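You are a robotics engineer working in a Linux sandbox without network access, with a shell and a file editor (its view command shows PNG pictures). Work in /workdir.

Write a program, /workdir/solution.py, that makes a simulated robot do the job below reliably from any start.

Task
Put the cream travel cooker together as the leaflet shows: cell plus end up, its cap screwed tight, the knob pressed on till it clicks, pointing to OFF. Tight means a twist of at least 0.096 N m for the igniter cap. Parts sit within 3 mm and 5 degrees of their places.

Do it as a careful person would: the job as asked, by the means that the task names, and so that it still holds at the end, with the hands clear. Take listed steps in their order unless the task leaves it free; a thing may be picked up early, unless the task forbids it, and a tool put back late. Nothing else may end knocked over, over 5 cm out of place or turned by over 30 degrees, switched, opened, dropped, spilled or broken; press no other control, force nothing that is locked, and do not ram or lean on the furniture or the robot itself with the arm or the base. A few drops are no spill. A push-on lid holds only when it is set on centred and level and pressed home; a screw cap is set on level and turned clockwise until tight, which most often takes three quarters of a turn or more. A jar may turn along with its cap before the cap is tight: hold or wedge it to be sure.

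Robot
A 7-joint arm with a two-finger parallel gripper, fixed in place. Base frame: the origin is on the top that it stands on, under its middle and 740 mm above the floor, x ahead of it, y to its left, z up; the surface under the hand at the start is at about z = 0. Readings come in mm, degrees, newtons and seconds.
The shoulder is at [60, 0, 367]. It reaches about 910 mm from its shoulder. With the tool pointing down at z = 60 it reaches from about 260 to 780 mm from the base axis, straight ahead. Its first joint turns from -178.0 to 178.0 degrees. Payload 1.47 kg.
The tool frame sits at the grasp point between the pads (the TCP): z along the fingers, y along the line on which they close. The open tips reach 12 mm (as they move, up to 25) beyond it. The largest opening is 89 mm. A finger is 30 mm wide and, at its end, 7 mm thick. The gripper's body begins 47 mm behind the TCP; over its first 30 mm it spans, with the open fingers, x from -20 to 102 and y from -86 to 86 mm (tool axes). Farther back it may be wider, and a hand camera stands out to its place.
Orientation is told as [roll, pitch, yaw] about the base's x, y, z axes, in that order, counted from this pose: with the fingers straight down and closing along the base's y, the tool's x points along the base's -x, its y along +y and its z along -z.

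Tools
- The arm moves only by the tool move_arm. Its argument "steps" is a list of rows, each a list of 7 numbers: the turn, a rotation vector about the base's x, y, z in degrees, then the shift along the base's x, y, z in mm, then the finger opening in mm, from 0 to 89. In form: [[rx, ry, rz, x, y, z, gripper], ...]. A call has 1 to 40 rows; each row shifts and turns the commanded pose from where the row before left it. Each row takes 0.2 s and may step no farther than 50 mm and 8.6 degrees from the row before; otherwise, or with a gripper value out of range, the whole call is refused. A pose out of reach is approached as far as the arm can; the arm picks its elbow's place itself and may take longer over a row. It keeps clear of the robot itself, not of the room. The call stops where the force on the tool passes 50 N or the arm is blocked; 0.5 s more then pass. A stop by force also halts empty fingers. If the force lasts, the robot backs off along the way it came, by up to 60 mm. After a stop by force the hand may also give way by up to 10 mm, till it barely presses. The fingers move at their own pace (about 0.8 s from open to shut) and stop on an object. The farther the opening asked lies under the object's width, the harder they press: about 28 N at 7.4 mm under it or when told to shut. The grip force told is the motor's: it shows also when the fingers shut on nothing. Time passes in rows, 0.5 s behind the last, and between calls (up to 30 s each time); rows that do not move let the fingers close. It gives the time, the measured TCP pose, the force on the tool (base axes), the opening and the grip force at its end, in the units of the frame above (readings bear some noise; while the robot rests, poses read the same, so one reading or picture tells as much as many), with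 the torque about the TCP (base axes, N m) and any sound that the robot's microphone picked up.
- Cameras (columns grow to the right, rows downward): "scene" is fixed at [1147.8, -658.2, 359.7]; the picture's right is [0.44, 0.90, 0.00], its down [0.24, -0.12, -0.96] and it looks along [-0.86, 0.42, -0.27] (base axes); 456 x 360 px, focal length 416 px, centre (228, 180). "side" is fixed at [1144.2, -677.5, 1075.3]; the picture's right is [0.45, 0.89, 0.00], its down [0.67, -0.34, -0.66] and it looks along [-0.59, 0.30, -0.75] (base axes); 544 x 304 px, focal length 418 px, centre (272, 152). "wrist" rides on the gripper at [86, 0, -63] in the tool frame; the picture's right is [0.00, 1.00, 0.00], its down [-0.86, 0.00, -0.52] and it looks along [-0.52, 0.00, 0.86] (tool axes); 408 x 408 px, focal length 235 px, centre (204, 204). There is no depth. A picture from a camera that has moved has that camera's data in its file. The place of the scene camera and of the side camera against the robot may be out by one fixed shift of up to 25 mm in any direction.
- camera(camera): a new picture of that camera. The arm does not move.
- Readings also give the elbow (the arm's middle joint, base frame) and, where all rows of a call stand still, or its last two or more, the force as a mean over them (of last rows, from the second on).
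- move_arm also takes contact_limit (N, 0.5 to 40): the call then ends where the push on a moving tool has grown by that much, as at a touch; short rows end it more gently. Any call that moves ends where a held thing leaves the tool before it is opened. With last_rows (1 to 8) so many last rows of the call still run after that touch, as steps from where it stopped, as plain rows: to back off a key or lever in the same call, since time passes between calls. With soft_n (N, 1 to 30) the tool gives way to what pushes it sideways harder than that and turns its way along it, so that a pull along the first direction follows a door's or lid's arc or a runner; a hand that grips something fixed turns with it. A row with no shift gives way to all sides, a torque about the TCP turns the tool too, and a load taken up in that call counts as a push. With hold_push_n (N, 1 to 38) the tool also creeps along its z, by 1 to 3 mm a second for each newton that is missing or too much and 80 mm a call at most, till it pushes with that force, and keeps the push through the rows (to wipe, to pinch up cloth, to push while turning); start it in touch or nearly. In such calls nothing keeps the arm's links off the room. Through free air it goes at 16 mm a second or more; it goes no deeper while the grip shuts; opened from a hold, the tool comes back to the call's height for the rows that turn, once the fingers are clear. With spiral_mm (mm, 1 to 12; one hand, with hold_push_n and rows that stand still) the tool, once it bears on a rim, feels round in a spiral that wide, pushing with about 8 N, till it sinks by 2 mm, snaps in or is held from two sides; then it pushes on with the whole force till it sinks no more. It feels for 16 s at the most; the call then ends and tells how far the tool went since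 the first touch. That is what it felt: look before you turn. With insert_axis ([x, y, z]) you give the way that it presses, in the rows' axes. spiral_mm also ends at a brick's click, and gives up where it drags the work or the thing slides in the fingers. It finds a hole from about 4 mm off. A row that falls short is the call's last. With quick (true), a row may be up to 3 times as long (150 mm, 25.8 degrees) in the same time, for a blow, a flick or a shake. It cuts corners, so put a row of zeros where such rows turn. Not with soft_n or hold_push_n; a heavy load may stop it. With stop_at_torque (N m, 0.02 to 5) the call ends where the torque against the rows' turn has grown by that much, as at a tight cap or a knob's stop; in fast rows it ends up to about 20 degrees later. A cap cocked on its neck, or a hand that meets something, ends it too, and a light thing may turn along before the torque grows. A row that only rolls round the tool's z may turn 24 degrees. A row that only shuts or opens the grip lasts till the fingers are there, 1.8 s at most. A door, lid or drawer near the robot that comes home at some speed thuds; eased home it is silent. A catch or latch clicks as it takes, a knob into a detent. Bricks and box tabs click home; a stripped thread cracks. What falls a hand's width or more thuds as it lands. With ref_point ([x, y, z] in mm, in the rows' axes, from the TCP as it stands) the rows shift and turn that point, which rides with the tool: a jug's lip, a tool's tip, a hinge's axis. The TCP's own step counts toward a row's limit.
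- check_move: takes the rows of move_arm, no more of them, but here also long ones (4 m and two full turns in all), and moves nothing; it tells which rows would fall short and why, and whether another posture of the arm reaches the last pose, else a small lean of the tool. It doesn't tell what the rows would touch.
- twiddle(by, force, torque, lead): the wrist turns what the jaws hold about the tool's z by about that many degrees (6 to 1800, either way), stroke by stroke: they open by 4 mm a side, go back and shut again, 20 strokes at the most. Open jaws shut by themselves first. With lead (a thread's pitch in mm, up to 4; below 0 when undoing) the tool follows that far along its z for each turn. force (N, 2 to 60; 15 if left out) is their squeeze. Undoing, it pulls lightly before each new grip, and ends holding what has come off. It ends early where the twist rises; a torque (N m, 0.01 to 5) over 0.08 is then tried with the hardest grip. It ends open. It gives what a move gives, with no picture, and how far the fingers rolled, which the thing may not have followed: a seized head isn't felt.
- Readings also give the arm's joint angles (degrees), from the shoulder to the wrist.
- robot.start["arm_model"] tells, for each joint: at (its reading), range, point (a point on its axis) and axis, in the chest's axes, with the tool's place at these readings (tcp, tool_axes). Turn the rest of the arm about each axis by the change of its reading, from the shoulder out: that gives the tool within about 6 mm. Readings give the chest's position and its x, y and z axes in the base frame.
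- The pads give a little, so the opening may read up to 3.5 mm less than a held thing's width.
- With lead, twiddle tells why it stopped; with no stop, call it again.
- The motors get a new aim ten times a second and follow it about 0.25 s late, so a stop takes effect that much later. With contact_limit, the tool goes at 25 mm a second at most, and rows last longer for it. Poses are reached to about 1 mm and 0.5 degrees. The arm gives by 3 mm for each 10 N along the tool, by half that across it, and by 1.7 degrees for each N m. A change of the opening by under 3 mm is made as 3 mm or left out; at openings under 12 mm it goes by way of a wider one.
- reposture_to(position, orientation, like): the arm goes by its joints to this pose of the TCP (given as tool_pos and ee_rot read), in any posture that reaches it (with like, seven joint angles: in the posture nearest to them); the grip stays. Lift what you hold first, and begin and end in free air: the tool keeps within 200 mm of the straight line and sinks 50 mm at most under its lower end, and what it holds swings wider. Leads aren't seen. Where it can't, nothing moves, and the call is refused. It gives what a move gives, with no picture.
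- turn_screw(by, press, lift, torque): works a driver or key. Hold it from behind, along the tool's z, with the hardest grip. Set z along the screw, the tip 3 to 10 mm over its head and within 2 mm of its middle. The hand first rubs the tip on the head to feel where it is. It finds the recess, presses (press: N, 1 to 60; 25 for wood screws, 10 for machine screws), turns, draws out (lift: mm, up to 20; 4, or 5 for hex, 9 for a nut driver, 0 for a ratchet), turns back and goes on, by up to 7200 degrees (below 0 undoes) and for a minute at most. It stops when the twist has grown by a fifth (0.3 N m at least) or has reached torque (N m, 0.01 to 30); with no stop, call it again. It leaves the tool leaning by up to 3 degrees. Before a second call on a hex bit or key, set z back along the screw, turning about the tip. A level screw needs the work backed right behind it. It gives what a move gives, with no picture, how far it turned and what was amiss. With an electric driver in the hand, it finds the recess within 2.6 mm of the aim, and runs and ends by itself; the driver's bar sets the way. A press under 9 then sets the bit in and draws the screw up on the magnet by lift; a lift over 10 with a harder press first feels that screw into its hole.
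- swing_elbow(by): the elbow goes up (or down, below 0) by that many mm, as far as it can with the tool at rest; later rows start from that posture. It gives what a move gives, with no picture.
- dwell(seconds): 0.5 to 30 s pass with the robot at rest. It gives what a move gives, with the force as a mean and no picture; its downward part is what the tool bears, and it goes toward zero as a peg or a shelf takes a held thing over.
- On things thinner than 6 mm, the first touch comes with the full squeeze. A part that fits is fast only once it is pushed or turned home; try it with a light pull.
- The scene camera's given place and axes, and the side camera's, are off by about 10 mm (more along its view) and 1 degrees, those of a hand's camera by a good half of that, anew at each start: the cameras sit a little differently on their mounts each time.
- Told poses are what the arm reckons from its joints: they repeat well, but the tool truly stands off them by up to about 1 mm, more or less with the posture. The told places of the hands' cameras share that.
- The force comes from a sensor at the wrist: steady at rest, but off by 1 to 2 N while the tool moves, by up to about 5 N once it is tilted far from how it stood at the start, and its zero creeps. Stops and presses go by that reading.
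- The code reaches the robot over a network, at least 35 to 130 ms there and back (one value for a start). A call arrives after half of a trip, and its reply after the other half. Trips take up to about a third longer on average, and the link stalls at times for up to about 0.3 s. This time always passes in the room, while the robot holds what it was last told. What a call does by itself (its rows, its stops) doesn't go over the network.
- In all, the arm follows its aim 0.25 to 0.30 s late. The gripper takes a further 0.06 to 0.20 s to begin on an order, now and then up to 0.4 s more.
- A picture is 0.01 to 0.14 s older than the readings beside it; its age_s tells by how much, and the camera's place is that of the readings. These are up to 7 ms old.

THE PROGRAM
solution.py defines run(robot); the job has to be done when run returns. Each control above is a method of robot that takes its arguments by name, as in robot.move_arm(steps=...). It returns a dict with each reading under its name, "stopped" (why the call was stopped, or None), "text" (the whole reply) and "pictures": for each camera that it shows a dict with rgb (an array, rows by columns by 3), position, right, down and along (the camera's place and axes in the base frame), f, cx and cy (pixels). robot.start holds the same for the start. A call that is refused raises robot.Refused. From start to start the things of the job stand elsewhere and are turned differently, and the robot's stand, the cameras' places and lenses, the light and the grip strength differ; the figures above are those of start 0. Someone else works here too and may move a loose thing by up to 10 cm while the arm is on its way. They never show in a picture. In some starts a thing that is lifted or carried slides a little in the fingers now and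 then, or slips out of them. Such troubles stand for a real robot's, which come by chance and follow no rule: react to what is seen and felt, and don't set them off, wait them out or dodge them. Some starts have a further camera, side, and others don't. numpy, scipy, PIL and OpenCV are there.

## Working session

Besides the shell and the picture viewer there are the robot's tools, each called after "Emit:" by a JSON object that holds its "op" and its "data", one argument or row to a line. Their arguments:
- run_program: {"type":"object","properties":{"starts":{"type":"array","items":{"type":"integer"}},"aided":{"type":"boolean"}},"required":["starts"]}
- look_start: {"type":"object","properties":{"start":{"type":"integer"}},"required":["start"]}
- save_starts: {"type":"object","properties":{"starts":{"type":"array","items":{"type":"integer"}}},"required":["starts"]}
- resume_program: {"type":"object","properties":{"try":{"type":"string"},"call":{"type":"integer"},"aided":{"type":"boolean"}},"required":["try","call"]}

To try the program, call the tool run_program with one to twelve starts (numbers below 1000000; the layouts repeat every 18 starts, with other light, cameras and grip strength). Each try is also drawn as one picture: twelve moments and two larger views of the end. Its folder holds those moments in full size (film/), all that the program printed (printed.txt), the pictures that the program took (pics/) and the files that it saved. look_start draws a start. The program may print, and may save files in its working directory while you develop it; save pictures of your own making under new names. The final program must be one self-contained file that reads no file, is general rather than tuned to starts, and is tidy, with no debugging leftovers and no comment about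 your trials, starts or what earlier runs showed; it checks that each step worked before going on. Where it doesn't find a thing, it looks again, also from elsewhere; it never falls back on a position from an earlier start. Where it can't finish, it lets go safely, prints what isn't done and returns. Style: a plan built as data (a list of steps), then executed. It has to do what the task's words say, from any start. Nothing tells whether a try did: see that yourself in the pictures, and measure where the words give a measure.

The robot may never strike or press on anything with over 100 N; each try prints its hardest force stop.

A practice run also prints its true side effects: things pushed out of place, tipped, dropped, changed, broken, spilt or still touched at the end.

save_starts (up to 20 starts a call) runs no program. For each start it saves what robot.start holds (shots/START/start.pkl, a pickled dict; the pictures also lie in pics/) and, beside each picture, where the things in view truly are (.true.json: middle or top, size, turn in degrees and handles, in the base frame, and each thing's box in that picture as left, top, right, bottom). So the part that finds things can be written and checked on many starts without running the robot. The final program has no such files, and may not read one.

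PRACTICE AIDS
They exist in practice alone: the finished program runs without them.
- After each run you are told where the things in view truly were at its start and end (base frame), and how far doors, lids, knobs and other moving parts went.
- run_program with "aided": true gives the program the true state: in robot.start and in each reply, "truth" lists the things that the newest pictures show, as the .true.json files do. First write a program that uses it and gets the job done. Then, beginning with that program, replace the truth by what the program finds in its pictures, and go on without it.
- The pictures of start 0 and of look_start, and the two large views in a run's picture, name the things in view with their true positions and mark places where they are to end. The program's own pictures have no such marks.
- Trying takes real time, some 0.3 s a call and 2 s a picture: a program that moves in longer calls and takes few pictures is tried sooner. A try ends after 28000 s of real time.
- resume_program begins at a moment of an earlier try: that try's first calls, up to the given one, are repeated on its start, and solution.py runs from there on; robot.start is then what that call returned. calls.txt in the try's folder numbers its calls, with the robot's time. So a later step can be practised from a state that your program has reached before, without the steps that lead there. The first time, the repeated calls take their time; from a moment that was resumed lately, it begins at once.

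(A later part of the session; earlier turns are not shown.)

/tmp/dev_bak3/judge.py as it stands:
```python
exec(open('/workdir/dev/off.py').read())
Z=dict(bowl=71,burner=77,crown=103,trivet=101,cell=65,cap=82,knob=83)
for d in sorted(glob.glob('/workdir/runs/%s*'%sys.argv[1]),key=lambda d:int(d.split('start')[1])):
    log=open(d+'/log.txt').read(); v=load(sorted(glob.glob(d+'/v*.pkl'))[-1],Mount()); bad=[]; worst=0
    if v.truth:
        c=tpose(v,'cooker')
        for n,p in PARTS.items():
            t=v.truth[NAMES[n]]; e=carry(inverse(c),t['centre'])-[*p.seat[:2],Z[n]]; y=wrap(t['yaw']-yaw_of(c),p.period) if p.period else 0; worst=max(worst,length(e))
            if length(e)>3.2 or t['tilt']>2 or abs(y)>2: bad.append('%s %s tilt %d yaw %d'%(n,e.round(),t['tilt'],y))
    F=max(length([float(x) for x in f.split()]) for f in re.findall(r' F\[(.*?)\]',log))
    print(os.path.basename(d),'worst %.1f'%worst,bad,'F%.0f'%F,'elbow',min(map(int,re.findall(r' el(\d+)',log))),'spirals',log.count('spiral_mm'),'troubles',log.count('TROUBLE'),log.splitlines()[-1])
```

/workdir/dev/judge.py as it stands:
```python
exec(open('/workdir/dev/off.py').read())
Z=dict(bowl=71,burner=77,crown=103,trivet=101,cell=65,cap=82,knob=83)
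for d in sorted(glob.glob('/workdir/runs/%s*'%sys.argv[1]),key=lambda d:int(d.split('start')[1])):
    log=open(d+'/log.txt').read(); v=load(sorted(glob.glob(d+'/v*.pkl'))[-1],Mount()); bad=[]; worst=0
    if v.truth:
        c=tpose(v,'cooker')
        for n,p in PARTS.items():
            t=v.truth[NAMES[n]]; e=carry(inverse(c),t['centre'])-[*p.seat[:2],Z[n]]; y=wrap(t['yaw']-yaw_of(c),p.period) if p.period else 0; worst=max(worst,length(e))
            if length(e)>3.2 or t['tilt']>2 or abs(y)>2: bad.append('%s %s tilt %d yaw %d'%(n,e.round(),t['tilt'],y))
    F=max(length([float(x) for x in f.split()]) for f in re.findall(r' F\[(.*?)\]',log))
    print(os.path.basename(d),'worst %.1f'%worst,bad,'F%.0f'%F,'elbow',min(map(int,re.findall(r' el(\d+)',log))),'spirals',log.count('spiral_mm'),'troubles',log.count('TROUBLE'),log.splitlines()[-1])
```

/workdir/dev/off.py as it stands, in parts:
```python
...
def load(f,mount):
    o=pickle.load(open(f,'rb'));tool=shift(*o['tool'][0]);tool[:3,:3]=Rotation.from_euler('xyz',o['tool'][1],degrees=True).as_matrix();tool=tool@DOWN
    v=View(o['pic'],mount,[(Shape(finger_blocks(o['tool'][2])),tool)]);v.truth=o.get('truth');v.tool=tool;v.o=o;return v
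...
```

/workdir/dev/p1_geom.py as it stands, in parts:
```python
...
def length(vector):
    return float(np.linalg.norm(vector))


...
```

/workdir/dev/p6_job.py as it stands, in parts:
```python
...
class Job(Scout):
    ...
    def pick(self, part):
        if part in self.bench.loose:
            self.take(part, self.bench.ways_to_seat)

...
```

Emit:
{"op": "run_program", "data": {
  "starts": [24,46,50,51,52,53,36,37,38,40,41,43],
  "aided": true
}}

```text
start 24: the program ran to its end; ended at 427 s after 225 calls; force stops 0; side effects: none; picture: runs/016_start24/film.png
truly, at the start (base frame, mm): cream travel cooker middle [311.0, -275.0, 42.0], turned 88.0 degrees; steel spill bowl middle [266.0, -26.0, 21.0], turned 86.0 degrees; grey burner middle [253.0, 91.0, 27.0], turned 86.0 degrees; brass flame crown middle [334.0, 96.0, 14.0], turned -103.0 degrees; black trivet middle [322.0, -605.0, 35.0], turned 102.0 degrees; igniter cell middle [386.0, -72.0, 33.0], turned 86.0 degrees; igniter cap middle [412.0, 10.0, 16.0], turned 15.0 degrees; red gas knob middle [424.0, 95.0, 15.0], turned 157.0 degrees; cooker leaflet middle [28.0, -394.0, 133.0], turned 86.0 degrees; cell holder middle [386.0, -72.0, 15.0], turned 86.0 degrees
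truly, at the end (base frame, mm): cream travel cooker middle [311.0, -275.0, 42.0], turned 88.0 degrees; steel spill bowl middle [321.0, -308.0, 71.0], turned 115.0 degrees; grey burner middle [321.0, -309.0, 77.0], turned 1.0 degrees; brass flame crown middle [321.0, -309.0, 103.0], turned -149.0 degrees; black trivet middle [322.0, -308.0, 101.0], turned 90.0 degrees; igniter cell middle [271.0, -178.0, 65.0], turned 65.0 degrees; igniter cap middle [271.0, -178.0, 82.0], turned -89.0 degrees; red gas knob middle [384.0, -182.0, 83.0], turned 86.0 degrees; cell holder middle [387.0, -79.0, 15.0], turned 86.0 degrees; cooker leaflet middle [28.0, -394.0, 133.0], turned 86.0 degrees; first draining tray middle [322.0, -605.0, 6.0], turned 90.0 degrees; second draining tray middle [317.0, 4.0, 6.0], turned 86.0 degrees
The cooker is put together.

start 46: the program ran to its end; ended at 446 s after 231 calls; force stops 0; side effects: none; picture: runs/016_start46/film.png
truly, at the start (base frame, mm): cream travel cooker middle [324.0, -397.0, 42.0], turned 94.0 degrees; steel spill bowl middle [273.0, -155.0, 21.0], turned 91.0 degrees; grey burner middle [225.0, -38.0, 27.0], turned 91.0 degrees; brass flame crown middle [334.0, -42.0, 14.0], turned 91.0 degrees; black trivet middle [301.0, -699.0, 35.0], turned 108.0 degrees; igniter cell middle [397.0, -190.0, 33.0], turned 91.0 degrees; igniter cap middle [418.0, -111.0, 16.0], turned -138.0 degrees; red gas knob middle [416.0, -41.0, 15.0], turned 96.0 degrees; cooker leaflet middle [3.0, -350.0, 133.0], turned 76.0 degrees; cell holder middle [397.0, -190.0, 15.0], turned 91.0 degrees
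truly, at the end (base frame, mm): cream travel cooker middle [323.0, -396.0, 42.0], turned 94.0 degrees; steel spill bowl middle [337.0, -428.0, 71.0], turned 79.0 degrees; grey burner middle [337.0, -429.0, 77.0], turned 51.0 degrees; brass flame crown middle [337.0, -429.0, 103.0], turned 109.0 degrees; black trivet middle [336.0, -430.0, 101.0], turned -176.0 degrees; igniter cell middle [273.0, -303.0, 65.0], turned 57.0 degrees; igniter cap middle [273.0, -303.0, 82.0], turned 144.0 degrees; red gas knob middle [386.0, -296.0, 83.0], turned 94.0 degrees; cell holder middle [397.0, -190.0, 15.0], turned 91.0 degrees; first draining tray middle [301.0, -698.0, 6.0], turned 96.0 degrees; cooker leaflet middle [3.0, -350.0, 133.0], turned 76.0 degrees; second draining tray middle [320.0, -114.0, 6.0], turned 91.0 degrees
The cooker is put together.

start 50: the program ran to its end; ended at 424 s after 226 calls; force stops 0; side effects: none; picture: runs/016_start50/film.png
truly, at the start (base frame, mm): cream travel cooker middle [318.0, -372.0, 42.0], turned 7.0 degrees; steel spill bowl middle [565.0, -263.0, 21.0], turned 4.0 degrees; grey burner middle [678.0, -234.0, 27.0], turned 4.0 degrees; brass flame crown middle [680.0, -319.0, 14.0], turned 4.0 degrees; black trivet middle [3.0, -332.0, 35.0], turned 3.0 degrees; igniter cell middle [534.0, -388.0, 33.0], turned 4.0 degrees; igniter cap middle [600.0, -384.0, 16.0], turned 4.0 degrees; red gas knob middle [677.0, -387.0, 15.0], turned 54.0 degrees; cooker leaflet middle [434.0, -48.0, 133.0], turned -1.0 degrees; second draining tray middle [607.0, -308.0, 6.0], turned 4.0 degrees; cell holder middle [534.0, -388.0, 15.0], turned 4.0 degrees
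truly, at the end (base frame, mm): cream travel cooker middle [318.0, -372.0, 42.0], turned 7.0 degrees; steel spill bowl middle [286.0, -388.0, 71.0], turned -34.0 degrees; grey burner middle [287.0, -387.0, 77.0], turned -34.0 degrees; brass flame crown middle [287.0, -387.0, 103.0], turned -93.0 degrees; black trivet middle [287.0, -388.0, 101.0], turned 97.0 degrees; igniter cell middle [407.0, -317.0, 65.0], turned 0.0 degrees; igniter cap middle [408.0, -317.0, 82.0], turned 29.0 degrees; red gas knob middle [421.0, -429.0, 83.0], turned 5.0 degrees; cell holder middle [534.0, -388.0, 15.0], turned 4.0 degrees; second draining tray middle [607.0, -308.0, 6.0], turned 4.0 degrees; cooker leaflet middle [434.0, -48.0, 133.0], turned -1.0 degrees; first draining tray middle [3.0, -332.0, 6.0], turned -9.0 degrees
The cooker is put together.

start 51: the program ran to its end; ended at 462 s after 240 calls; force stops 1, the hardest at 59 N; side effects: none; picture: runs/016_start51/film.png
truly, at the start (base frame, mm): cream travel cooker middle [389.0, -287.0, 42.0], turned -83.0 degrees; steel spill bowl middle [267.0, -33.0, 21.0], turned 91.0 degrees; grey burner middle [231.0, 97.0, 27.0], turned -1.0 degrees; brass flame crown middle [328.0, 80.0, 14.0], turned 91.0 degrees; black trivet middle [302.0, -599.0, 35.0], turned 102.0 degrees; igniter cell middle [391.0, -68.0, 33.0], turned 91.0 degrees; igniter cap middle [379.0, 7.0, 16.0], turned -115.0 degrees; red gas knob middle [396.0, 75.0, 15.0], turned 141.0 degrees; cell holder middle [391.0, -68.0, 15.0], turned 91.0 degrees; second draining tray middle [315.0, 8.0, 6.0], turned 91.0 degrees
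truly, at the end (base frame, mm): cream travel cooker middle [389.0, -287.0, 42.0], turned -83.0 degrees; steel spill bowl middle [374.0, -256.0, 71.0], turned -19.0 degrees; grey burner middle [375.0, -256.0, 77.0], turned -73.0 degrees; brass flame crown middle [375.0, -256.0, 103.0], turned 98.0 degrees; black trivet middle [375.0, -256.0, 101.0], turned 98.0 degrees; igniter cell middle [444.0, -377.0, 65.0], turned 60.0 degrees; igniter cap middle [444.0, -377.0, 82.0], turned -147.0 degrees; red gas knob middle [332.0, -391.0, 83.0], turned -82.0 degrees; cell holder middle [391.0, -68.0, 15.0], turned 91.0 degrees; first draining tray middle [301.0, -600.0, 6.0], turned 90.0 degrees; second draining tray middle [315.0, 8.0, 6.0], turned 91.0 degrees; cooker leaflet middle [3.0, -363.0, 133.0], turned 88.0 degrees
The cooker is put together.

start 52: the program ran to its end; ended at 506 s after 261 calls; force stops 0; side effects: none; picture: runs/016_start52/film.png
truly, at the start (base frame, mm): cream travel cooker middle [606.0, -89.0, 42.0], turned 137.0 degrees; steel spill bowl middle [354.0, 13.0, 21.0], turned 136.0 degrees; grey burner middle [256.0, 76.0, 27.0], turned 136.0 degrees; brass flame crown middle [317.0, 136.0, 14.0], turned 136.0 degrees; black trivet middle [820.0, -291.0, 35.0], turned 153.0 degrees; igniter cell middle [467.0, 75.0, 33.0], turned 136.0 degrees; igniter cap middle [399.0, 108.0, 16.0], turned 103.0 degrees; red gas knob middle [369.0, 180.0, 15.0], turned -174.0 degrees; cooker leaflet middle [467.0, -411.0, 133.0], turned 121.0 degrees; cell holder middle [467.0, 75.0, 15.0], turned 136.0 degrees; second draining tray middle [359.0, 75.0, 6.0], turned 136.0 degrees
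truly, at the end (base frame, mm): cream travel cooker middle [606.0, -89.0, 42.0], turned 137.0 degrees; steel spill bowl middle [638.0, -102.0, 71.0], turned 124.0 degrees; grey burner middle [639.0, -103.0, 77.0], turned 64.0 degrees; brass flame crown middle [639.0, -103.0, 103.0], turned 139.0 degrees; black trivet middle [639.0, -103.0, 101.0], turned -132.0 degrees; igniter cell middle [506.0, -56.0, 65.0], turned 130.0 degrees; igniter cap middle [506.0, -56.0, 82.0], turned 77.0 degrees; red gas knob middle [582.0, 27.0, 83.0], turned 138.0 degrees; cell holder middle [467.0, 75.0, 15.0], turned 136.0 degrees; first draining tray middle [820.0, -291.0, 6.0], turned 141.0 degrees; cooker leaflet middle [472.0, -413.0, 133.0], turned 120.0 degrees; second draining tray middle [359.0, 75.0, 6.0], turned 136.0 degrees
set the burner on the jet: the fingers met something on their way in
set the trivet on the deck: the fingers met something on their way in
screw the cap on tight: the cooker had to be found anew
press the knob on, pointing to OFF: the cooker had to be found anew
The cooker is put together.

start 53: the program ran to its end; ended at 432 s after 227 calls; force stops 1, the hardest at 50 N; side effects: none; picture: runs/016_start53/film.png
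truly, at the start (base frame, mm): cream travel cooker middle [336.0, -280.0, 42.0], turned 87.0 degrees; steel spill bowl middle [272.0, -32.0, 21.0], turned 85.0 degrees; grey burner middle [260.0, 84.0, 27.0], turned 85.0 degrees; brass flame crown middle [344.0, 75.0, 14.0], turned 85.0 degrees; black trivet middle [365.0, -585.0, 35.0], turned 121.0 degrees; igniter cell middle [392.0, -80.0, 33.0], turned 85.0 degrees; igniter cap middle [397.0, -14.0, 16.0], turned 85.0 degrees; red gas knob middle [411.0, 62.0, 15.0], turned 135.0 degrees; cell holder middle [392.0, -80.0, 15.0], turned 85.0 degrees; second draining tray middle [323.0, 4.0, 6.0], turned 85.0 degrees
truly, at the end (base frame, mm): cream travel cooker middle [336.0, -280.0, 42.0], turned 87.0 degrees; steel spill bowl middle [346.0, -313.0, 71.0], turned 128.0 degrees; grey burner middle [346.0, -314.0, 77.0], turned 23.0 degrees; brass flame crown middle [346.0, -315.0, 103.0], turned -37.0 degrees; black trivet middle [346.0, -314.0, 101.0], turned 177.0 degrees; igniter cell middle [296.0, -182.0, 65.0], turned 65.0 degrees; igniter cap middle [297.0, -182.0, 82.0], turned 53.0 degrees; red gas knob middle [410.0, -187.0, 83.0], turned 87.0 degrees; cell holder middle [392.0, -80.0, 15.0], turned 85.0 degrees; first draining tray middle [365.0, -585.0, 6.0], turned 109.0 degrees; cooker leaflet middle [29.0, -387.0, 133.0], turned 106.0 degrees; second draining tray middle [323.0, 4.0, 6.0], turned 85.0 degrees
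The cooker is put together.

start 36: the program ran to its end; ended at 502 s after 252 calls; force stops 0; side effects: none; picture: runs/016_start36/film.png
truly, at the start (base frame, mm): cream travel cooker middle [316.0, -312.0, 42.0], turned -7.0 degrees; steel spill bowl middle [561.0, -279.0, 21.0], turned 1.0 degrees; grey burner middle [697.0, -256.0, 27.0], turned -130.0 degrees; brass flame crown middle [674.0, -341.0, 14.0], turned 1.0 degrees; black trivet middle [8.0, -337.0, 35.0], turned 27.0 degrees; igniter cell middle [524.0, -402.0, 33.0], turned 1.0 degrees; igniter cap middle [606.0, -416.0, 16.0], turned 91.0 degrees; red gas knob middle [667.0, -409.0, 15.0], turned 51.0 degrees; cooker leaflet middle [493.0, 10.0, 133.0], turned 14.0 degrees; second draining tray middle [602.0, -326.0, 6.0], turned 1.0 degrees; cell holder middle [524.0, -402.0, 15.0], turned 1.0 degrees
truly, at the end (base frame, mm): cream travel cooker middle [316.0, -312.0, 42.0], turned -7.0 degrees; steel spill bowl middle [281.0, -319.0, 71.0], turned -36.0 degrees; grey burner middle [282.0, -319.0, 77.0], turned -158.0 degrees; brass flame crown middle [282.0, -319.0, 103.0], turned -22.0 degrees; black trivet middle [282.0, -319.0, 101.0], turned 83.0 degrees; igniter cell middle [417.0, -281.0, 65.0], turned 14.0 degrees; igniter cap middle [417.0, -281.0, 82.0], turned 143.0 degrees; red gas knob middle [403.0, -393.0, 83.0], turned -7.0 degrees; cell holder middle [524.0, -402.0, 15.0], turned 1.0 degrees; second draining tray middle [602.0, -326.0, 6.0], turned 1.0 degrees; first draining tray middle [8.0, -337.0, 6.0], turned 15.0 degrees; cooker leaflet middle [493.0, 10.0, 133.0], turned 14.0 degrees
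set the burner on the jet: the burner did not come up with the hand
The cooker is put together.

start 37: the program ran to its end; ended at 476 s after 242 calls; force stops 0; side effects: none; picture: runs/016_start37/film.png
truly, at the start (base frame, mm): cream travel cooker middle [581.0, -112.0, 42.0], turned 35.0 degrees; steel spill bowl middle [366.0, 17.0, 21.0], turned 145.0 degrees; grey burner middle [259.0, 66.0, 27.0], turned 145.0 degrees; brass flame crown middle [311.0, 133.0, 14.0], turned 145.0 degrees; black trivet middle [801.0, -305.0, 35.0], turned 157.0 degrees; igniter cell middle [468.0, 96.0, 33.0], turned 145.0 degrees; igniter cap middle [414.0, 134.0, 16.0], turned 145.0 degrees; red gas knob middle [379.0, 180.0, 15.0], turned -40.0 degrees; cell holder middle [468.0, 96.0, 15.0], turned 145.0 degrees; second draining tray middle [361.0, 80.0, 6.0], turned 145.0 degrees
truly, at the end (base frame, mm): cream travel cooker middle [581.0, -112.0, 42.0], turned 35.0 degrees; steel spill bowl middle [561.0, -139.0, 71.0], turned 120.0 degrees; grey burner middle [561.0, -140.0, 77.0], turned 113.0 degrees; brass flame crown middle [561.0, -140.0, 103.0], turned 127.0 degrees; black trivet middle [561.0, -141.0, 101.0], turned 125.0 degrees; igniter cell middle [634.0, -20.0, 65.0], turned 135.0 degrees; igniter cap middle [634.0, -21.0, 82.0], turned 114.0 degrees; red gas knob middle [699.0, -113.0, 83.0], turned 35.0 degrees; first draining tray middle [801.0, -305.0, 6.0], turned 145.0 degrees; cell holder middle [468.0, 96.0, 15.0], turned 145.0 degrees; cooker leaflet middle [350.0, -339.0, 133.0], turned 127.0 degrees; second draining tray middle [361.0, 80.0, 6.0], turned 145.0 degrees
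set the flame crown on top: the crown did not come up with the hand
The cooker is put together.

start 38: the program ran to its end; ended at 579 s after 285 calls; force stops 0; side effects: none; picture: runs/016_start38/film.png
truly, at the start (base frame, mm): cream travel cooker middle [380.0, -388.0, 42.0], turned -170.0 degrees; steel spill bowl middle [274.0, -142.0, 21.0], turned 93.0 degrees; grey burner middle [246.0, -28.0, 27.0], turned 93.0 degrees; brass flame crown middle [331.0, -26.0, 14.0], turned 93.0 degrees; black trivet middle [354.0, -701.0, 35.0], turned 106.0 degrees; igniter cell middle [399.0, -173.0, 33.0], turned 93.0 degrees; igniter cap middle [395.0, -107.0, 16.0], turned 93.0 degrees; red gas knob middle [399.0, -30.0, 15.0], turned 143.0 degrees; cell holder middle [399.0, -173.0, 15.0], turned 93.0 degrees; second draining tray middle [320.0, -99.0, 6.0], turned 93.0 degrees
truly, at the end (base frame, mm): cream travel cooker middle [380.0, -388.0, 42.0], turned -170.0 degrees; steel spill bowl middle [411.0, -370.0, 71.0], turned 107.0 degrees; grey burner middle [410.0, -371.0, 77.0], turned 59.0 degrees; brass flame crown middle [411.0, -372.0, 103.0], turned 103.0 degrees; black trivet middle [411.0, -372.0, 101.0], turned -171.0 degrees; igniter cell middle [293.0, -448.0, 65.0], turned 93.0 degrees; igniter cap middle [293.0, -448.0, 82.0], turned 46.0 degrees; red gas knob middle [273.0, -337.0, 83.0], turned -171.0 degrees; cell holder middle [399.0, -173.0, 15.0], turned 93.0 degrees; first draining tray middle [355.0, -701.0, 6.0], turned 94.0 degrees; cooker leaflet middle [46.0, -485.0, 133.0], turned 90.0 degrees; second draining tray middle [320.0, -99.0, 6.0], turned 93.0 degrees
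set the trivet on the deck: stopped in row 5: the held thing left the tool; the commanded pose is now the measured one
press the knob on, pointing to OFF: the cooker had to be found anew
press the knob on, pointing to OFF: the knob does not sit as it should
The cooker is put together.

start 40: the program ran to its end; ended at 463 s after 245 calls; force stops 0; side effects: none; picture: runs/016_start40/film.png
truly, at the start (base frame, mm): cream travel cooker middle [568.0, -104.0, 42.0], turned 141.0 degrees; steel spill bowl middle [355.0, 24.0, 21.0], turned 138.0 degrees; grey burner middle [243.0, 103.0, 27.0], turned 158.0 degrees; brass flame crown middle [314.0, 146.0, 14.0], turned 138.0 degrees; black trivet middle [806.0, -319.0, 35.0], turned 130.0 degrees; igniter cell middle [465.0, 89.0, 33.0], turned 138.0 degrees; igniter cap middle [446.0, 149.0, 16.0], turned -85.0 degrees; red gas knob middle [386.0, 121.0, 15.0], turned 51.0 degrees; cell holder middle [465.0, 89.0, 15.0], turned 138.0 degrees; second draining tray middle [357.0, 86.0, 6.0], turned 138.0 degrees; cooker leaflet middle [364.0, -341.0, 133.0], turned 131.0 degrees
truly, at the end (base frame, mm): cream travel cooker middle [567.0, -105.0, 42.0], turned 141.0 degrees; steel spill bowl middle [600.0, -117.0, 71.0], turned 115.0 degrees; grey burner middle [600.0, -117.0, 77.0], turned 145.0 degrees; brass flame crown middle [601.0, -117.0, 103.0], turned 143.0 degrees; black trivet middle [601.0, -117.0, 101.0], turned 141.0 degrees; igniter cell middle [465.0, -78.0, 65.0], turned 143.0 degrees; igniter cap middle [465.0, -78.0, 82.0], turned -39.0 degrees; red gas knob middle [536.0, 10.0, 83.0], turned 141.0 degrees; cell holder middle [466.0, 90.0, 15.0], turned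 138.0 degrees; cooker leaflet middle [364.0, -341.0, 133.0], turned 131.0 degrees; first draining tray middle [807.0, -319.0, 6.0], turned 118.0 degrees; second draining tray middle [358.0, 87.0, 6.0], turned 138.0 degrees
set the burner on the jet: the fingers met something on their way in
screw the cap on tight: the cooker had to be found anew
The cooker is put together.

start 41: the program ran to its end; ended at 475 s after 257 calls; force stops 0; side effects: none; picture: runs/016_start41/film.png
truly, at the start (base frame, mm): cream travel cooker middle [580.0, -105.0, 42.0], turned 130.0 degrees; steel spill bowl middle [326.0, 3.0, 21.0], turned 134.0 degrees; grey burner middle [230.0, 70.0, 27.0], turned 134.0 degrees; brass flame crown middle [293.0, 127.0, 14.0], turned 134.0 degrees; black trivet middle [775.0, -363.0, 35.0], turned 158.0 degrees; igniter cell middle [440.0, 62.0, 33.0], turned 134.0 degrees; igniter cap middle [406.0, 130.0, 16.0], turned -61.0 degrees; red gas knob middle [346.0, 170.0, 15.0], turned -176.0 degrees; cell holder middle [440.0, 62.0, 15.0], turned 134.0 degrees; second draining tray middle [332.0, 65.0, 6.0], turned 134.0 degrees
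truly, at the end (base frame, mm): cream travel cooker middle [580.0, -105.0, 42.0], turned 130.0 degrees; steel spill bowl middle [610.0, -123.0, 71.0], turned 129.0 degrees; grey burner middle [611.0, -124.0, 77.0], turned 99.0 degrees; brass flame crown middle [611.0, -123.0, 103.0], turned 130.0 degrees; black trivet middle [610.0, -123.0, 101.0], turned -140.0 degrees; igniter cell middle [486.0, -60.0, 65.0], turned 117.0 degrees; igniter cap middle [485.0, -60.0, 82.0], turned -80.0 degrees; red gas knob middle [572.0, 13.0, 83.0], turned 130.0 degrees; cell holder middle [440.0, 62.0, 15.0], turned 134.0 degrees; cooker leaflet middle [329.0, -280.0, 133.0], turned 134.0 degrees; first draining tray middle [775.0, -363.0, 6.0], turned 146.0 degrees; second draining tray middle [332.0, 65.0, 6.0], turned 134.0 degrees
screw the cap on tight: the cap has moved
press the knob on, pointing to OFF: the knob does not sit as it should
The cooker is put together.

start 43: the program ran to its end; ended at 451 s after 230 calls; force stops 0; side effects: none; picture: runs/016_start43/film.png
truly, at the start (base frame, mm): cream travel cooker middle [328.0, -419.0, 42.0], turned 91.0 degrees; steel spill bowl middle [279.0, -180.0, 21.0], turned 94.0 degrees; grey burner middle [249.0, -67.0, 27.0], turned 94.0 degrees; brass flame crown middle [334.0, -64.0, 14.0], turned 94.0 degrees; black trivet middle [298.0, -728.0, 35.0], turned 118.0 degrees; igniter cell middle [404.0, -209.0, 33.0], turned 94.0 degrees; igniter cap middle [406.0, -136.0, 16.0], turned -7.0 degrees; red gas knob middle [405.0, -43.0, 15.0], turned -124.0 degrees; cooker leaflet middle [1.0, -546.0, 133.0], turned 82.0 degrees
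truly, at the end (base frame, mm): cream travel cooker middle [328.0, -419.0, 42.0], turned 91.0 degrees; steel spill bowl middle [339.0, -452.0, 71.0], turned 94.0 degrees; grey burner middle [340.0, -452.0, 77.0], turned 46.0 degrees; brass flame crown middle [340.0, -453.0, 103.0], turned 112.0 degrees; black trivet middle [340.0, -452.0, 101.0], turned 92.0 degrees; igniter cell middle [282.0, -324.0, 65.0], turned 81.0 degrees; igniter cap middle [281.0, -324.0, 82.0], turned -119.0 degrees; red gas knob middle [394.0, -321.0, 83.0], turned 91.0 degrees; cell holder middle [404.0, -209.0, 15.0], turned 94.0 degrees; first draining tray middle [298.0, -728.0, 6.0], turned 106.0 degrees; cooker leaflet middle [1.0, -546.0, 133.0], turned 82.0 degrees; second draining tray middle [324.0, -137.0, 6.0], turned 94.0 degrees
set the flame crown on top: stopped in row 2: the arm was blocked (arm near the robot's body); the commanded pose is now the measured one
The cooker is put together.
```

```bash
cd /workdir; python3 dev/judge.py 016; for s in 51 53; do echo == $s; grep -n -B7 -A6 "force on the tool passed\|passed 50\|force stop\|too high\|over 50" runs/016_start$s/log.txt | cut -c1-330 | head -40; done; grep -h -o "!! stopped in row [0-9]*: [^;]*" runs/016_*/log.txt | sed 's/row [0-9]*//' | sort | uniq -c
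```

```text
016_start24 worst 1.2 [] F34 elbow 512 spirals 1 troubles 0 real 594 s, cpu 50 s
016_start36 worst 1.0 [] F29 elbow 415 spirals 2 troubles 1 real 744 s, cpu 109 s
016_start37 worst 1.3 [] F21 elbow 419 spirals 1 troubles 1 real 683 s, cpu 78 s
016_start38 worst 1.5 [] F32 elbow 428 spirals 1 troubles 3 real 842 s, cpu 139 s
016_start40 worst 1.4 [] F26 elbow 409 spirals 2 troubles 2 real 676 s, cpu 60 s
016_start41 worst 1.6 [] F28 elbow 429 spirals 1 troubles 2 real 673 s, cpu 55 s
016_start43 worst 1.5 [] F23 elbow 425 spirals 1 troubles 1 real 630 s, cpu 51 s
016_start46 worst 1.9 [] F27 elbow 430 spirals 2 troubles 0 real 650 s, cpu 51 s
016_start50 worst 1.2 [] F25 elbow 378 spirals 2 troubles 0 real 603 s, cpu 50 s
016_start51 worst 1.0 [] F33 elbow 522 spirals 1 troubles 0 real 656 s, cpu 52 s
016_start52 worst 1.5 [] F23 elbow 379 spirals 1 troubles 4 real 668 s, cpu 72 s
016_start53 worst 1.6 [] F32 elbow 519 spirals 2 troubles 0 real 635 s, cpu 51 s
== 51
72-   # cooker [373.6 -256.2 -0.0] yaw -83.1 zax [0.0 0.0] 0.76   ERR [-0.5 -0.6 -0.0] yaw -0.1 true tilt 0
73-42 t102 8x[0 -0 1 -28] g0 {'contact_limit': 6} -> [327.8 -291.7 125.0] [-0.3 -0.5 127.0] F[0.5 0.0 -0.6] T[-0.02 0.10 0.00] gap 4.9/27 q [-16 144 0] el646 
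74-43 pic
75-   # hold [-0.8 -57.1 38.8] yaw 60.2 zax [-0.3 -0.0] 0.73
76-   # bowl [372.8 -256.3 86.5] yaw -113.2 zax [-0.1 -0.3]    ERR [-0.2 0.6 -1.5] yaw -93.2 true tilt 0
77-   # cooker [373.7 -256.2 -0.0] yaw -83.1 zax [0.0 0.0] 0.74   ERR [-0.4 -0.7 -0.0] yaw -0.1 true tilt 0
78-44 t103 3x[0 1 0 -3] g0 {'contact_limit': 6} -> [328.9 -291.7 122.4] [-0.3 -0.5 127.0] F[0.4 -0.2 -0.6] T[0.01 0.08 0.00] gap 4.9/26 q [-16 144 -0] el645 
79:45 t108 25x[0 -0 0 -34] g0 {'contact_limit': 3} -> [329.3 -291.9 100.0] [-0.3 -0.5 127.0] F[0.7 0.3 0.1] T[-0.01 0.11 0.00] gap 4.9/27 q [-14 144 -2] el636 !! stopped in row 19: the force on the tool passed its limit at 59 N (the readings are from after the stop); the commanded pose is now the measured one
80-   # proud [374.3 -256.5 61.5] yaw -113.2 zax [-0.1 -0.3] 0.53
81-46 pic
82-   # cooker [373.5 -256.2 -0.0] yaw -83.1 zax [0.0 0.0] 0.55   ERR [-0.6 -0.6 -0.0] yaw -0.1 true tilt 0
83-47 t110 3x[0 0 0 0] g17  -> [329.4 -292.2 100.4] [-0.3 -0.5 127.0] F[1.2 -0.5 1.2] T[0.00 0.07 0.01] gap 16.8/0 q [-14 144 -2] el637 
84-48 t112 8x[-0 0 -1 55] g17  -> [328.9 -293.0 155.3] [-0.3 -0.5 127.0] F[0.4 -0.2 0.1] T[0.02 0.06 -0.01] gap 16.8/0 q [-17 143 3] el654 
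85-49 t114 3x[0 0 0 0] g89  -> [328.9 -293.0 155.1] [-0.3 -0.5 127.0] F[0.3 -0.1 0.1] T[0.01 0.04 0.00] gap 88.9/0 q [-17 143 3] el654 
== 53
72-   # cooker [344.7 -313.3 0.0] yaw 87.4 zax [0.0 -0.0] 0.59   ERR [-0.8 0.1 0.0] yaw 0.4 true tilt 0
73-42 t97 8x[-0 -0 -1 -27] g0 {'contact_limit': 6} -> [376.6 -264.1 127.3] [-0.4 0.0 147.4] F[0.2 0.2 -0.7] T[0.01 0.00 0.00] gap 4.8/27 q [28 141 2] el641 
74-43 pic
75-   # hold [-0.3 58.4 38.6] yaw -75.1 zax [-0.3 -0.2] 0.70
76-   # bowl [345.0 -312.9 88.3] yaw 42.5 zax [-0.4 0.0]    ERR [-1.1 0.1 0.3] yaw -85.5 true tilt 1
77-   # cooker [344.6 -313.3 0.0] yaw 87.4 zax [0.0 -0.0] 0.63   ERR [-0.9 0.1 0.0] yaw 0.4 true tilt 0
78-44 t99 3x[0 0 -0 -4] g0 {'contact_limit': 6} -> [376.5 -264.4 123.1] [-0.4 0.0 147.4] F[0.1 0.1 -0.7] T[0.02 -0.01 0.00] gap 4.8/26 q [27 141 2] el640 
79:45 t103 25x[-0 -0 -0 -34] g0 {'contact_limit': 3} -> [376.9 -264.5 100.2] [-0.4 -0.6 147.4] F[0.0 -0.1 -0.7] T[0.01 0.00 0.00] gap 4.8/26 q [24 140 5] el630 !! stopped in row 18: the force on the tool passed its limit at 50 N (the readings are from after the stop); the commanded pose is now the measured one
80-   # proud [345.0 -313.0 61.2] yaw 42.5 zax [0.2 -0.3] 0.21
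81-46 pic
82-   # cooker [344.7 -313.3 0.0] yaw 87.4 zax [0.0 -0.0] 0.56   ERR [-0.8 0.1 0.0] yaw 0.4 true tilt 0
83-47 t105 3x[0 0 0 0] g17  -> [377.1 -264.6 100.5] [-0.4 -0.5 147.4] F[0.1 0.2 0.0] T[-0.02 0.02 0.00] gap 16.7/0 q [24 140 5] el630 
84-48 t107 8x[-0 0 -1 55] g17  -> [378.2 -265.0 155.5] [-0.4 -0.5 147.4] F[0.1 0.1 -0.2] T[-0.01 0.02 0.00] gap 16.7/0 q [29 140 -2] el649 
85-49 t109 3x[0 0 0 0] g89  -> [378.2 -265.0 155.3] [-0.4 -0.6 147.4] F[0.2 0.3 -0.1] T[-0.03 0.02 0.00] gap 88.7/0 q [29 140 -2] el649 
     79 !! stopped in : TOUCH
      3 !! stopped in : the arm was blocked (arm near the robot's body)
      1 !! stopped in : the force on the tool passed its limit at 50 N (the readings are from after the stop)
      1 !! stopped in : the force on the tool passed its limit at 59 N (the readings are from after the stop)
      3 !! stopped in : the held thing left the tool
```

```bash
cd /workdir; for s in 52 40 43; do echo == $s; grep -n -B7 -A10 "TROUBLE \(the fingers met\|stopped\)" runs/016_start$s/log.txt | grep -v "pic$\|# ==" | cut -c1-290; done
```

```text
== 52
97-   # burner [256.6 75.5 4.0] yaw 0.0 zax [-0.0 0.0] 0.71   ERR [0.6 -0.5 -0.0] yaw -136.0 true tilt 0
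98-   # grasp [259.5 76.5 51.5] yaw 20.0 zax [-7.5 -2.7] 4.36 -0.80 8.00 8.00 0.00
99-53 t118 4x[0 -7 -1 -45] g89  -> [265.2 78.5 100.8] [0.0 -8.0 -160.1] F[-0.4 -0.8 -0.8] T[0.11 -0.05 -0.02] gap 88.8/0 q [52 172 -15] el661 
101-   # burner [256.9 75.7 4.0] yaw -0.0 zax [-0.0 -0.0] 0.66   ERR [0.9 -0.3 -0.0] yaw -136.0 true tilt 0
102-55 t120 3x[0 0 0 0] g74  -> [265.2 78.5 100.8] [0.0 -8.0 -159.7] F[-0.3 -0.7 -1.0] T[0.09 -0.02 -0.01] gap 73.6/0 q [52 172 -15] el661 
103-56 t121 13x[0 -6 -2 -50] g74 {'contact_limit': 5} -> [264.1 78.7 90.3] [0.0 -8.0 -159.6] F[-0.4 -0.3 -0.9] T[0.04 -0.04 -0.02] gap 73.6/0 q [54 172 -11] el662 !! stopped in row 4: the arm was blocked (arm near the robot's body); the commanded pose is now the measured one
104:   # TROUBLE the fingers met something on their way in
105-57 t123 3x[0 0 0 0] g74  -> [264.1 78.7 90.3] [0.0 -8.0 -159.7] F[-0.5 -0.3 -0.9] T[0.03 -0.05 -0.01] gap 73.6/0 q [54 172 -11] el662 
106-58 t126 11x[0 0 0 40] g74 {'contact_limit': 12} -> [263.9 78.9 130.1] [0.1 -8.0 -159.7] F[-0.4 -0.5 -0.7] T[0.07 -0.04 -0.02] gap 73.6/0 q [46 171 -19] el652 
110-   # grasp [258.4 78.3 51.5] yaw 60.0 zax [-4.0 -6.9] 5.22 33.43 8.00 8.00 0.00
111-59 t128 8x[40 1 11 15] g89  -> [265.2 89.5 145.5] [0.0 -8.1 -120.0] F[-0.4 -0.3 -0.5] T[0.04 -0.05 0.00] gap 88.8/0 q [41 172 -47] el647 
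113-   # burner [256.5 75.7 4.0] yaw 0.0 zax [-0.0 0.0] 0.64   ERR [0.5 -0.3 -0.0] yaw -136.0 true tilt 0
114-   # grasp [258.0 78.3 51.5] yaw 60.0 zax [-4.0 -6.9] 5.25 33.39 8.00 8.00 0.00
--
209-   # trivet [820.4 -292.0 4.0] yaw 63.3 zax [0.0 0.0] 0.81   ERR [0.4 -1.0 -0.0] yaw 0.3 true tilt 0
210-   # grasp [792.9 -236.2 76.4] yaw 18.3 zax [20.8 6.8] 11.36 40.70 22.00 22.00 0.00
211-107 t203 4x[-0 16 4 -42] g89  -> [776.0 -242.5 124.5] [0.1 21.9 -161.6] F[0.0 -0.3 -0.5] T[0.04 -0.02 0.01] gap 88.8/0 q [72 57 -20] el380 !! the forearm leant on something, up to 11 N
213-   # trivet [820.3 -291.9 4.0] yaw 63.2 zax [0.0 0.0] 0.81   ERR [0.3 -0.9 -0.0] yaw 0.2 true tilt 0
214-109 t205 3x[0 0 0 0] g66  -> [775.6 -242.5 123.6] [0.2 21.9 -161.5] F[-0.3 -0.4 -0.5] T[0.06 -0.06 0.01] gap 65.9/0 q [71 58 -19] el379 !! the forearm leant on something, up to 11 N
215-110 t208 13x[-0 17 6 -47] g66 {'contact_limit': 5} -> [777.7 -247.1 129.0] [1.3 22.3 -161.7] F[-0.3 -0.5 -0.6] T[0.07 -0.06 0.01] gap 65.9/0 q [70 58 -19] el384 !! the forearm leant on something, up to 57 N | hardest press of base, trunk or arm so far: 57 N | stopped in row 6: the arm 
216:   # TROUBLE the fingers met something on their way in
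217-111 t209 3x[0 0 0 0] g66  -> [777.7 -247.3 129.0] [1.2 22.3 -161.8] F[0.2 -0.6 -0.7] T[0.09 -0.01 0.02] gap 65.9/0 q [70 58 -19] el384 !! hardest press of base, trunk or arm so far: 57 N
218-112 t212 11x[0 0 0 40] g66 {'contact_limit': 12} -> [777.5 -247.3 168.4] [1.2 22.3 -161.8] F[-0.1 -0.6 -1.0] T[0.09 -0.06 0.02] gap 65.9/0 q [71 58 -19] el404 !! hardest press of base, trunk or arm so far: 57 N
222-   # grasp [758.2 -300.3 76.8] yaw -71.8 zax [9.0 -28.4] 13.16 -56.24 30.00 30.00 0.00
223-113 t215 15x[-89 -34 -8 -9] g89  -> [743.7 -255.3 159.4] [-0.1 29.9 108.5] F[-0.5 -0.7 -0.5] T[0.06 -0.06 0.04] gap 88.8/0 q [48 69 93] el465 !! hardest press of base, trunk or arm so far: 57 N
225-   # trivet [821.4 -292.6 4.0] yaw 63.3 zax [-0.0 0.0] 0.80   ERR [1.4 -1.6 0.0] yaw 0.3 true tilt 0
226-   # grasp [759.3 -301.0 76.8] yaw -71.7 zax [9.0 -28.3] 13.28 -56.18 30.00 30.00 0.00
== 40
97-   # burner [245.6 105.3 4.0] yaw 0.0 zax [-0.0 -0.0] 0.62   ERR [2.6 2.3 -0.0] yaw -158.0 true tilt 0
98-   # grasp [248.2 106.8 51.5] yaw 30.0 zax [-6.9 -4.0] 4.10 0.36 8.00 8.00 0.00
99-53 t114 4x[-0 -7 -2 -45] g89  -> [254.2 110.7 100.8] [0.0 -7.9 -149.9] F[0.0 0.4 0.1] T[-0.07 0.00 0.01] gap 88.8/0 q [54 171 -16] el661 
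101-   # burner [245.9 105.4 4.0] yaw -0.0 zax [-0.0 -0.0] 0.57   ERR [2.9 2.4 -0.0] yaw -158.0 true tilt 0
102-55 t116 3x[0 0 0 0] g74  -> [254.2 110.6 100.8] [0.0 -7.9 -150.0] F[-0.1 0.3 -0.1] T[-0.05 -0.01 0.01] gap 73.9/0 q [54 171 -16] el661 
103-56 t118 13x[-0 -6 -4 -50] g74 {'contact_limit': 5} -> [252.5 108.9 89.4] [0.0 -7.9 -149.9] F[0.2 0.4 0.0] T[-0.07 0.03 0.01] gap 73.9/0 q [56 171 -12] el661 !! stopped in row 4: the arm was blocked (arm near the robot's body); the commanded pose is now the measured one
104:   # TROUBLE the fingers met something on their way in
105-57 t119 3x[0 0 0 0] g74  -> [252.5 109.0 89.4] [0.0 -7.9 -150.0] F[0.3 0.2 -0.2] T[-0.03 0.04 0.01] gap 73.9/0 q [56 171 -12] el661 
106-58 t122 11x[0 0 0 40] g74 {'contact_limit': 12} -> [252.3 109.3 128.9] [0.0 -7.9 -149.9] F[0.3 0.4 -0.5] T[-0.07 0.04 0.00] gap 73.9/0 q [48 171 -20] el652 
110-   # grasp [248.9 104.8 51.5] yaw -10.0 zax [-7.9 1.4] 4.98 -33.94 8.00 8.00 0.00
111-59 t124 8x[-40 10 -7 17] g89  -> [262.0 102.5 145.6] [0.0 -8.1 169.9] F[0.5 0.0 -0.4] T[-0.01 0.08 0.01] gap 88.8/0 q [48 170 6] el643 
113-   # burner [245.8 104.9 4.0] yaw 0.0 zax [-0.0 -0.0] 0.71   ERR [2.8 1.9 -0.0] yaw -158.0 true tilt 0
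114-   # grasp [248.7 104.4 51.5] yaw -10.0 zax [-7.9 1.4] 5.02 -33.86 8.00 8.00 0.00
== 43
142-   # grasp [334.0 -65.1 28.2] yaw -70.0 zax [-0.0 -0.0] 1.20 -56.63 0.00 0.00 0.00
143-74 t154 20x[-6 -14 405 -32] g89  -> [334.0 -66.0 122.8] [-0.4 0.3 110.3] F[0.0 -0.2 -0.1] T[0.03 -0.01 0.00] gap 88.4/0 q [68 166 31] el655 
145-   # crown [333.5 -65.1 4.0] yaw 0.0 zax [0.0 0.0] 0.67   ERR [-0.5 -1.1 -0.0] yaw -94.0 true tilt 0
146-   # grasp [333.5 -65.1 28.2] yaw -70.0 zax [-0.0 -0.0] 1.00 -56.61 0.00 0.00 0.00
147-76 t156 4x[-0 -0 0 -45] g89  -> [334.0 -66.5 119.2] [-0.1 0.4 110.2] F[0.4 0.1 0.1] T[0.00 0.03 -0.01] gap 88.4/0 q [69 166 33] el656 !! stopped in row 2: the arm was blocked (arm near the robot's body); the commanded pose is now the measured one
148:   # TROUBLE stopped in row 2: the arm was blocked (arm near the robot's body); the commanded pose is now the measured one
149-77 t157 3x[0 0 0 0] g89  -> [333.9 -66.4 119.3] [-0.1 0.3 110.1] F[-0.1 -0.3 -0.2] T[0.06 -0.02 -0.01] gap 88.4/0 q [69 166 33] el656 
150-78 t160 11x[0 0 0 40] g89 {'contact_limit': 12} -> [333.9 -65.9 158.7] [-0.1 0.3 110.2] F[0.1 -0.2 -0.2] T[0.04 0.00 -0.01] gap 88.4/0 q [59 164 28] el640 
154-   # grasp [333.5 -65.1 28.2] yaw -70.0 zax [-0.0 -0.0] 1.00 -56.61 0.00 0.00 0.00
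155-79 t162 4x[-0 -0 1 -35] g89  -> [333.3 -65.4 123.8] [0.0 0.1 110.1] F[0.0 -0.2 0.0] T[0.04 -0.03 -0.01] gap 88.4/0 q [68 165 32] el654 
157-   # crown [333.6 -64.8 4.0] yaw -0.0 zax [0.0 0.0] 0.68   ERR [-0.4 -0.8 -0.0] yaw -94.0 true tilt 0
158-   # grasp [333.6 -64.8 28.2] yaw -70.0 zax [-0.0 -0.0] 1.09 -56.67 0.00 0.00 0.00
```

```bash
cd /workdir; cat > /tmp/a.py <<'E'
exec(open('/workdir/dev/off.py').read())
for d in sorted(glob.glob('runs/016*')):
  last={}
  for f in sorted(glob.glob(d+'/v*.pkl')):
    T=pickle.load(open(f,'rb'))['truth']
    for k in ('cooker leaflet','cell holder','cream travel cooker','first draining tray','second draining tray'):
        if k in T:
            c=np.r_[T[k]['centre'],T[k]['yaw']]
            if k in last and length(c-last[k])>2: print(f,k,last[k],c)
            last[k]=c
E
python3 /tmp/a.py
```

```text
runs/016_start24/v082.pkl cell holder [387. -72.  15.  86.] [388. -79.  15.  86.]
runs/016_start24/v082.pkl second draining tray [317.  11.   6.  86.] [318.   5.   6.  86.]
runs/016_start52/v114.pkl cooker leaflet [ 467. -411.  133.  121.] [ 472. -413.  133.  120.]
```

```bash
cd /workdir; grep -c "leant" runs/01[456]_*/log.txt | grep -v ":0"
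cat > solution.py <<'E'
import numpy as np
def run(robot):
    def show(t,o): print(t,np.round(o['tool_pos']),np.round(o['ee_rot']),'q',np.round(o['joint angles']),'elbow',np.round(o['elbow']),'t',o['time'],o.get('stopped'))
    show('start',robot.start)
    print(robot.start['text'])
    for by in (300,300):
        o=robot.swing_elbow(by=by); show('swing',o); print([l for l in o['text'].splitlines()[8:]])
E
sed -n 1,12p runs/016_start52/calls.txt | cut -c1-200; grep -n "^1\?[0-9][0-9] t" runs/016_start52/log.txt | sed -n 1,70p | awk -F'->' '{print $1, $2}' | sed 's/F\[.*gap/gap/' | cut -c1-170 | awk 'NR%2==0'
```

```text
runs/016_start52/log.txt:3
1 2.0 s move_arm
2 6.0 s reposture_to
3 7.2 s move_arm
4 8.4 s move_arm
5 8.6 s camera
6 11.3 s camera
7 14.1 s camera
8 20.1 s move_arm
9 20.2 s camera
10 22.7 s move_arm
11 22.8 s camera
12 26.4 s move_arm
14:12 t26 15x[-90 0 0 -0] g89    [615.4 -69.8 150.8] [-0.3 -0.2 37.9] gap 88.8/0 q [2 107 136] el595 
18:16 t36 15x[90 0 0 -0] g89    [615.6 -70.3 150.5] [-0.2 -0.1 -52.3] gap 88.8/0 q [52 104 -108] el554 
26:20 t46 15x[-50 -105 279 212] g89    [439.8 218.5 502.2] [0.1 31.1 -150.0] gap 88.8/0 q [34 127 -25] el622 
30:24 t53 13x[-40 -151 -259 -0] g89    [340.7 -336.6 502.3] [-0.1 31.1 129.9] gap 88.8/0 q [7 129 -4] el645 
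47:28 t80 7x[13 -55 55 -101] g89    [338.9 68.9 137.3] [0.0 -0.2 -164.9] gap 88.8/0 q [40 165 -14] el662 
54:32 t84 3x[0 0 0 0] g22    [340.3 69.2 92.4] [0.0 -0.1 -164.9] gap 22.4/0 q [41 165 6] el657 
58:35 t89 3x[0 0 0 0] g0    [340.1 69.2 41.9] [0.0 -0.1 -164.9] gap 4.8/26 q [7 160 35] el628 
67:39 t94 6x[0 0 0 60] g0    [339.7 69.7 137.0] [-0.1 -0.1 -164.9] gap 4.8/26 q [49 165 -18] el660 
73:42 t100 8x[0 -0 0 -27] g0 {'contact_limit': 6}   [635.2 -45.2 125.4] [-0.3 0.7 -177.5] gap 4.8/27 q [30 102 10] el562 
79:45 t106 25x[0 -0 -0 -34] g0 {'contact_limit': 3}   [635.8 -44.9 100.7] [0.1 0.7 -177.5] gap 4.8/26 q [28 101 11] el551 !! stopped in row 17: TOUCH
84:48 t110 8x[-0 -1 -0 55] g17    [634.3 -45.3 155.9] [0.1 0.7 -177.5] gap 16.8/0 q [31 102 9] el576 
95:51 t116 17x[17 -362 126 -10] g89    [272.9 80.1 145.8] [0.1 -8.0 -160.2] gap 88.8/0 q [45 169 -19] el647 
102:55 t120 3x[0 0 0 0] g74    [265.2 78.5 100.8] [0.0 -8.0 -159.7] gap 73.6/0 q [52 172 -15] el661 
105:57 t123 3x[0 0 0 0] g74    [264.1 78.7 90.3] [0.0 -8.0 -159.7] gap 73.6/0 q [54 172 -11] el662 
111:59 t128 8x[40 1 11 15] g89    [265.2 89.5 145.5] [0.0 -8.1 -120.0] gap 88.8/0 q [41 172 -47] el647 
118:63 t132 3x[0 0 0 0] g74    [261.4 83.7 100.7] [0.0 -8.1 -120.0] gap 73.6/0 q [42 174 -39] el662 
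122:66 t137 3x[0 0 0 0] g0    [258.1 79.1 51.2] [0.1 -8.1 -120.0] gap 54.5/28 q [30 168 10] el644 
131:70 t143 4x[0 0 0 30] g0    [258.2 78.1 116.3] [-0.1 -7.9 -119.7] gap 54.5/28 q [95 168 16] el504 
137:73 t150 8x[-0 -1 -0 -27] g0 {'contact_limit': 6}   [642.1 -103.6 135.5] [0.1 -8.0 167.4] gap 54.5/27 q [70 83 33] el454 
143:76 t157 25x[-0 0 -0 -34] g0 {'contact_limit': 3}   [642.1 -103.5 101.7] [0.1 -8.0 167.4] gap 54.5/28 q [68 83 34] el437 !! stopped in row 23: TOUCH
148:79 t161 8x[0 7 -2 54] g68    [648.3 -105.8 156.1] [-0.4 -8.0 167.5] gap 67.6/0 q [70 80 32] el461 
159:82 t168 19x[3 -331 240 -33] g89    [317.8 133.2 123.9] [-0.3 0.0 169.8] gap 88.8/0 q [91 159 88] el539 
166:86 t172 3x[0 0 0 0] g76    [318.6 134.3 78.9] [-0.3 0.0 169.8] gap 75.6/0 q [77 157 93] el532 
170:89 t177 3x[0 0 0 0] g0    [318.6 134.4 27.8] [-0.1 0.0 170.2] gap 56.8/28 q [64 153 99] el501 
179:93 t181 3x[0 0 0 15] g0    [318.5 134.4 78.0] [-0.1 0.0 170.2] gap 56.8/28 q [77 157 93] el531 
185:96 t188 8x[-0 0 0 -27] g0 {'contact_limit': 6}   [639.5 -103.4 132.6] [0.0 0.1 172.6] gap 56.8/27 q [70 94 33] el468 
191:99 t193 13x[-0 0 0 -15] g0 {'contact_limit': 3}   [640.0 -103.4 117.5] [-0.4 0.0 172.6] gap 56.8/28 q [68 94 33] el462 !! stopped in row 11: TOUCH
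196:102 t197 8x[-0 -0 -0 55] g70    [639.1 -104.1 172.5] [-0.4 0.0 172.6] gap 70.0/0 q [72 94 31] el489 
207:105 t201 9x[25 120 -142 -8] g89    [759.4 -246.6 164.2] [-0.1 21.8 -161.6] gap 88.8/0 q [74 64 -17] el403 
214:109 t205 3x[0 0 0 0] g66    [775.6 -242.5 123.6] [0.2 21.9 -161.5] gap 65.9/0 q [71 58 -19] el379 !! the forearm leant on something, up to 11 N
217:111 t209 3x[0 0 0 0] g66    [777.7 -247.3 129.0] [1.2 22.3 -161.8] gap 65.9/0 q [70 58 -19] el384 !! hardest press of base, trunk or arm so far: 57 N
223:113 t215 15x[-89 -34 -8 -9] g89    [743.7 -255.3 159.4] [-0.1 29.9 108.5] gap 88.8/0 q [48 69 93] el465 !! hardest press of base, trunk or arm so far: 57 N
230:117 t219 3x[0 0 0 0] g66    [751.7 -276.8 120.2] [-0.1 29.9 108.0] gap 65.9/0 q [47 62 92] el431 !! hardest press of base, trunk or arm so far: 57 N
234:120 t225 3x[0 0 0 0] g0    [759.6 -301.0 77.6] [0.0 29.9 108.0] gap 49.6/28 q [44 52 88] el390 !! hardest press of base, trunk or arm so far: 57 N
243:124 t230 7x[0 0 0 90] g0    [758.8 -299.9 202.3] [0.1 29.9 108.2] gap 49.6/28 q [50 56 83] el454 !! hardest press of base, trunk or arm so far: 57 N
```

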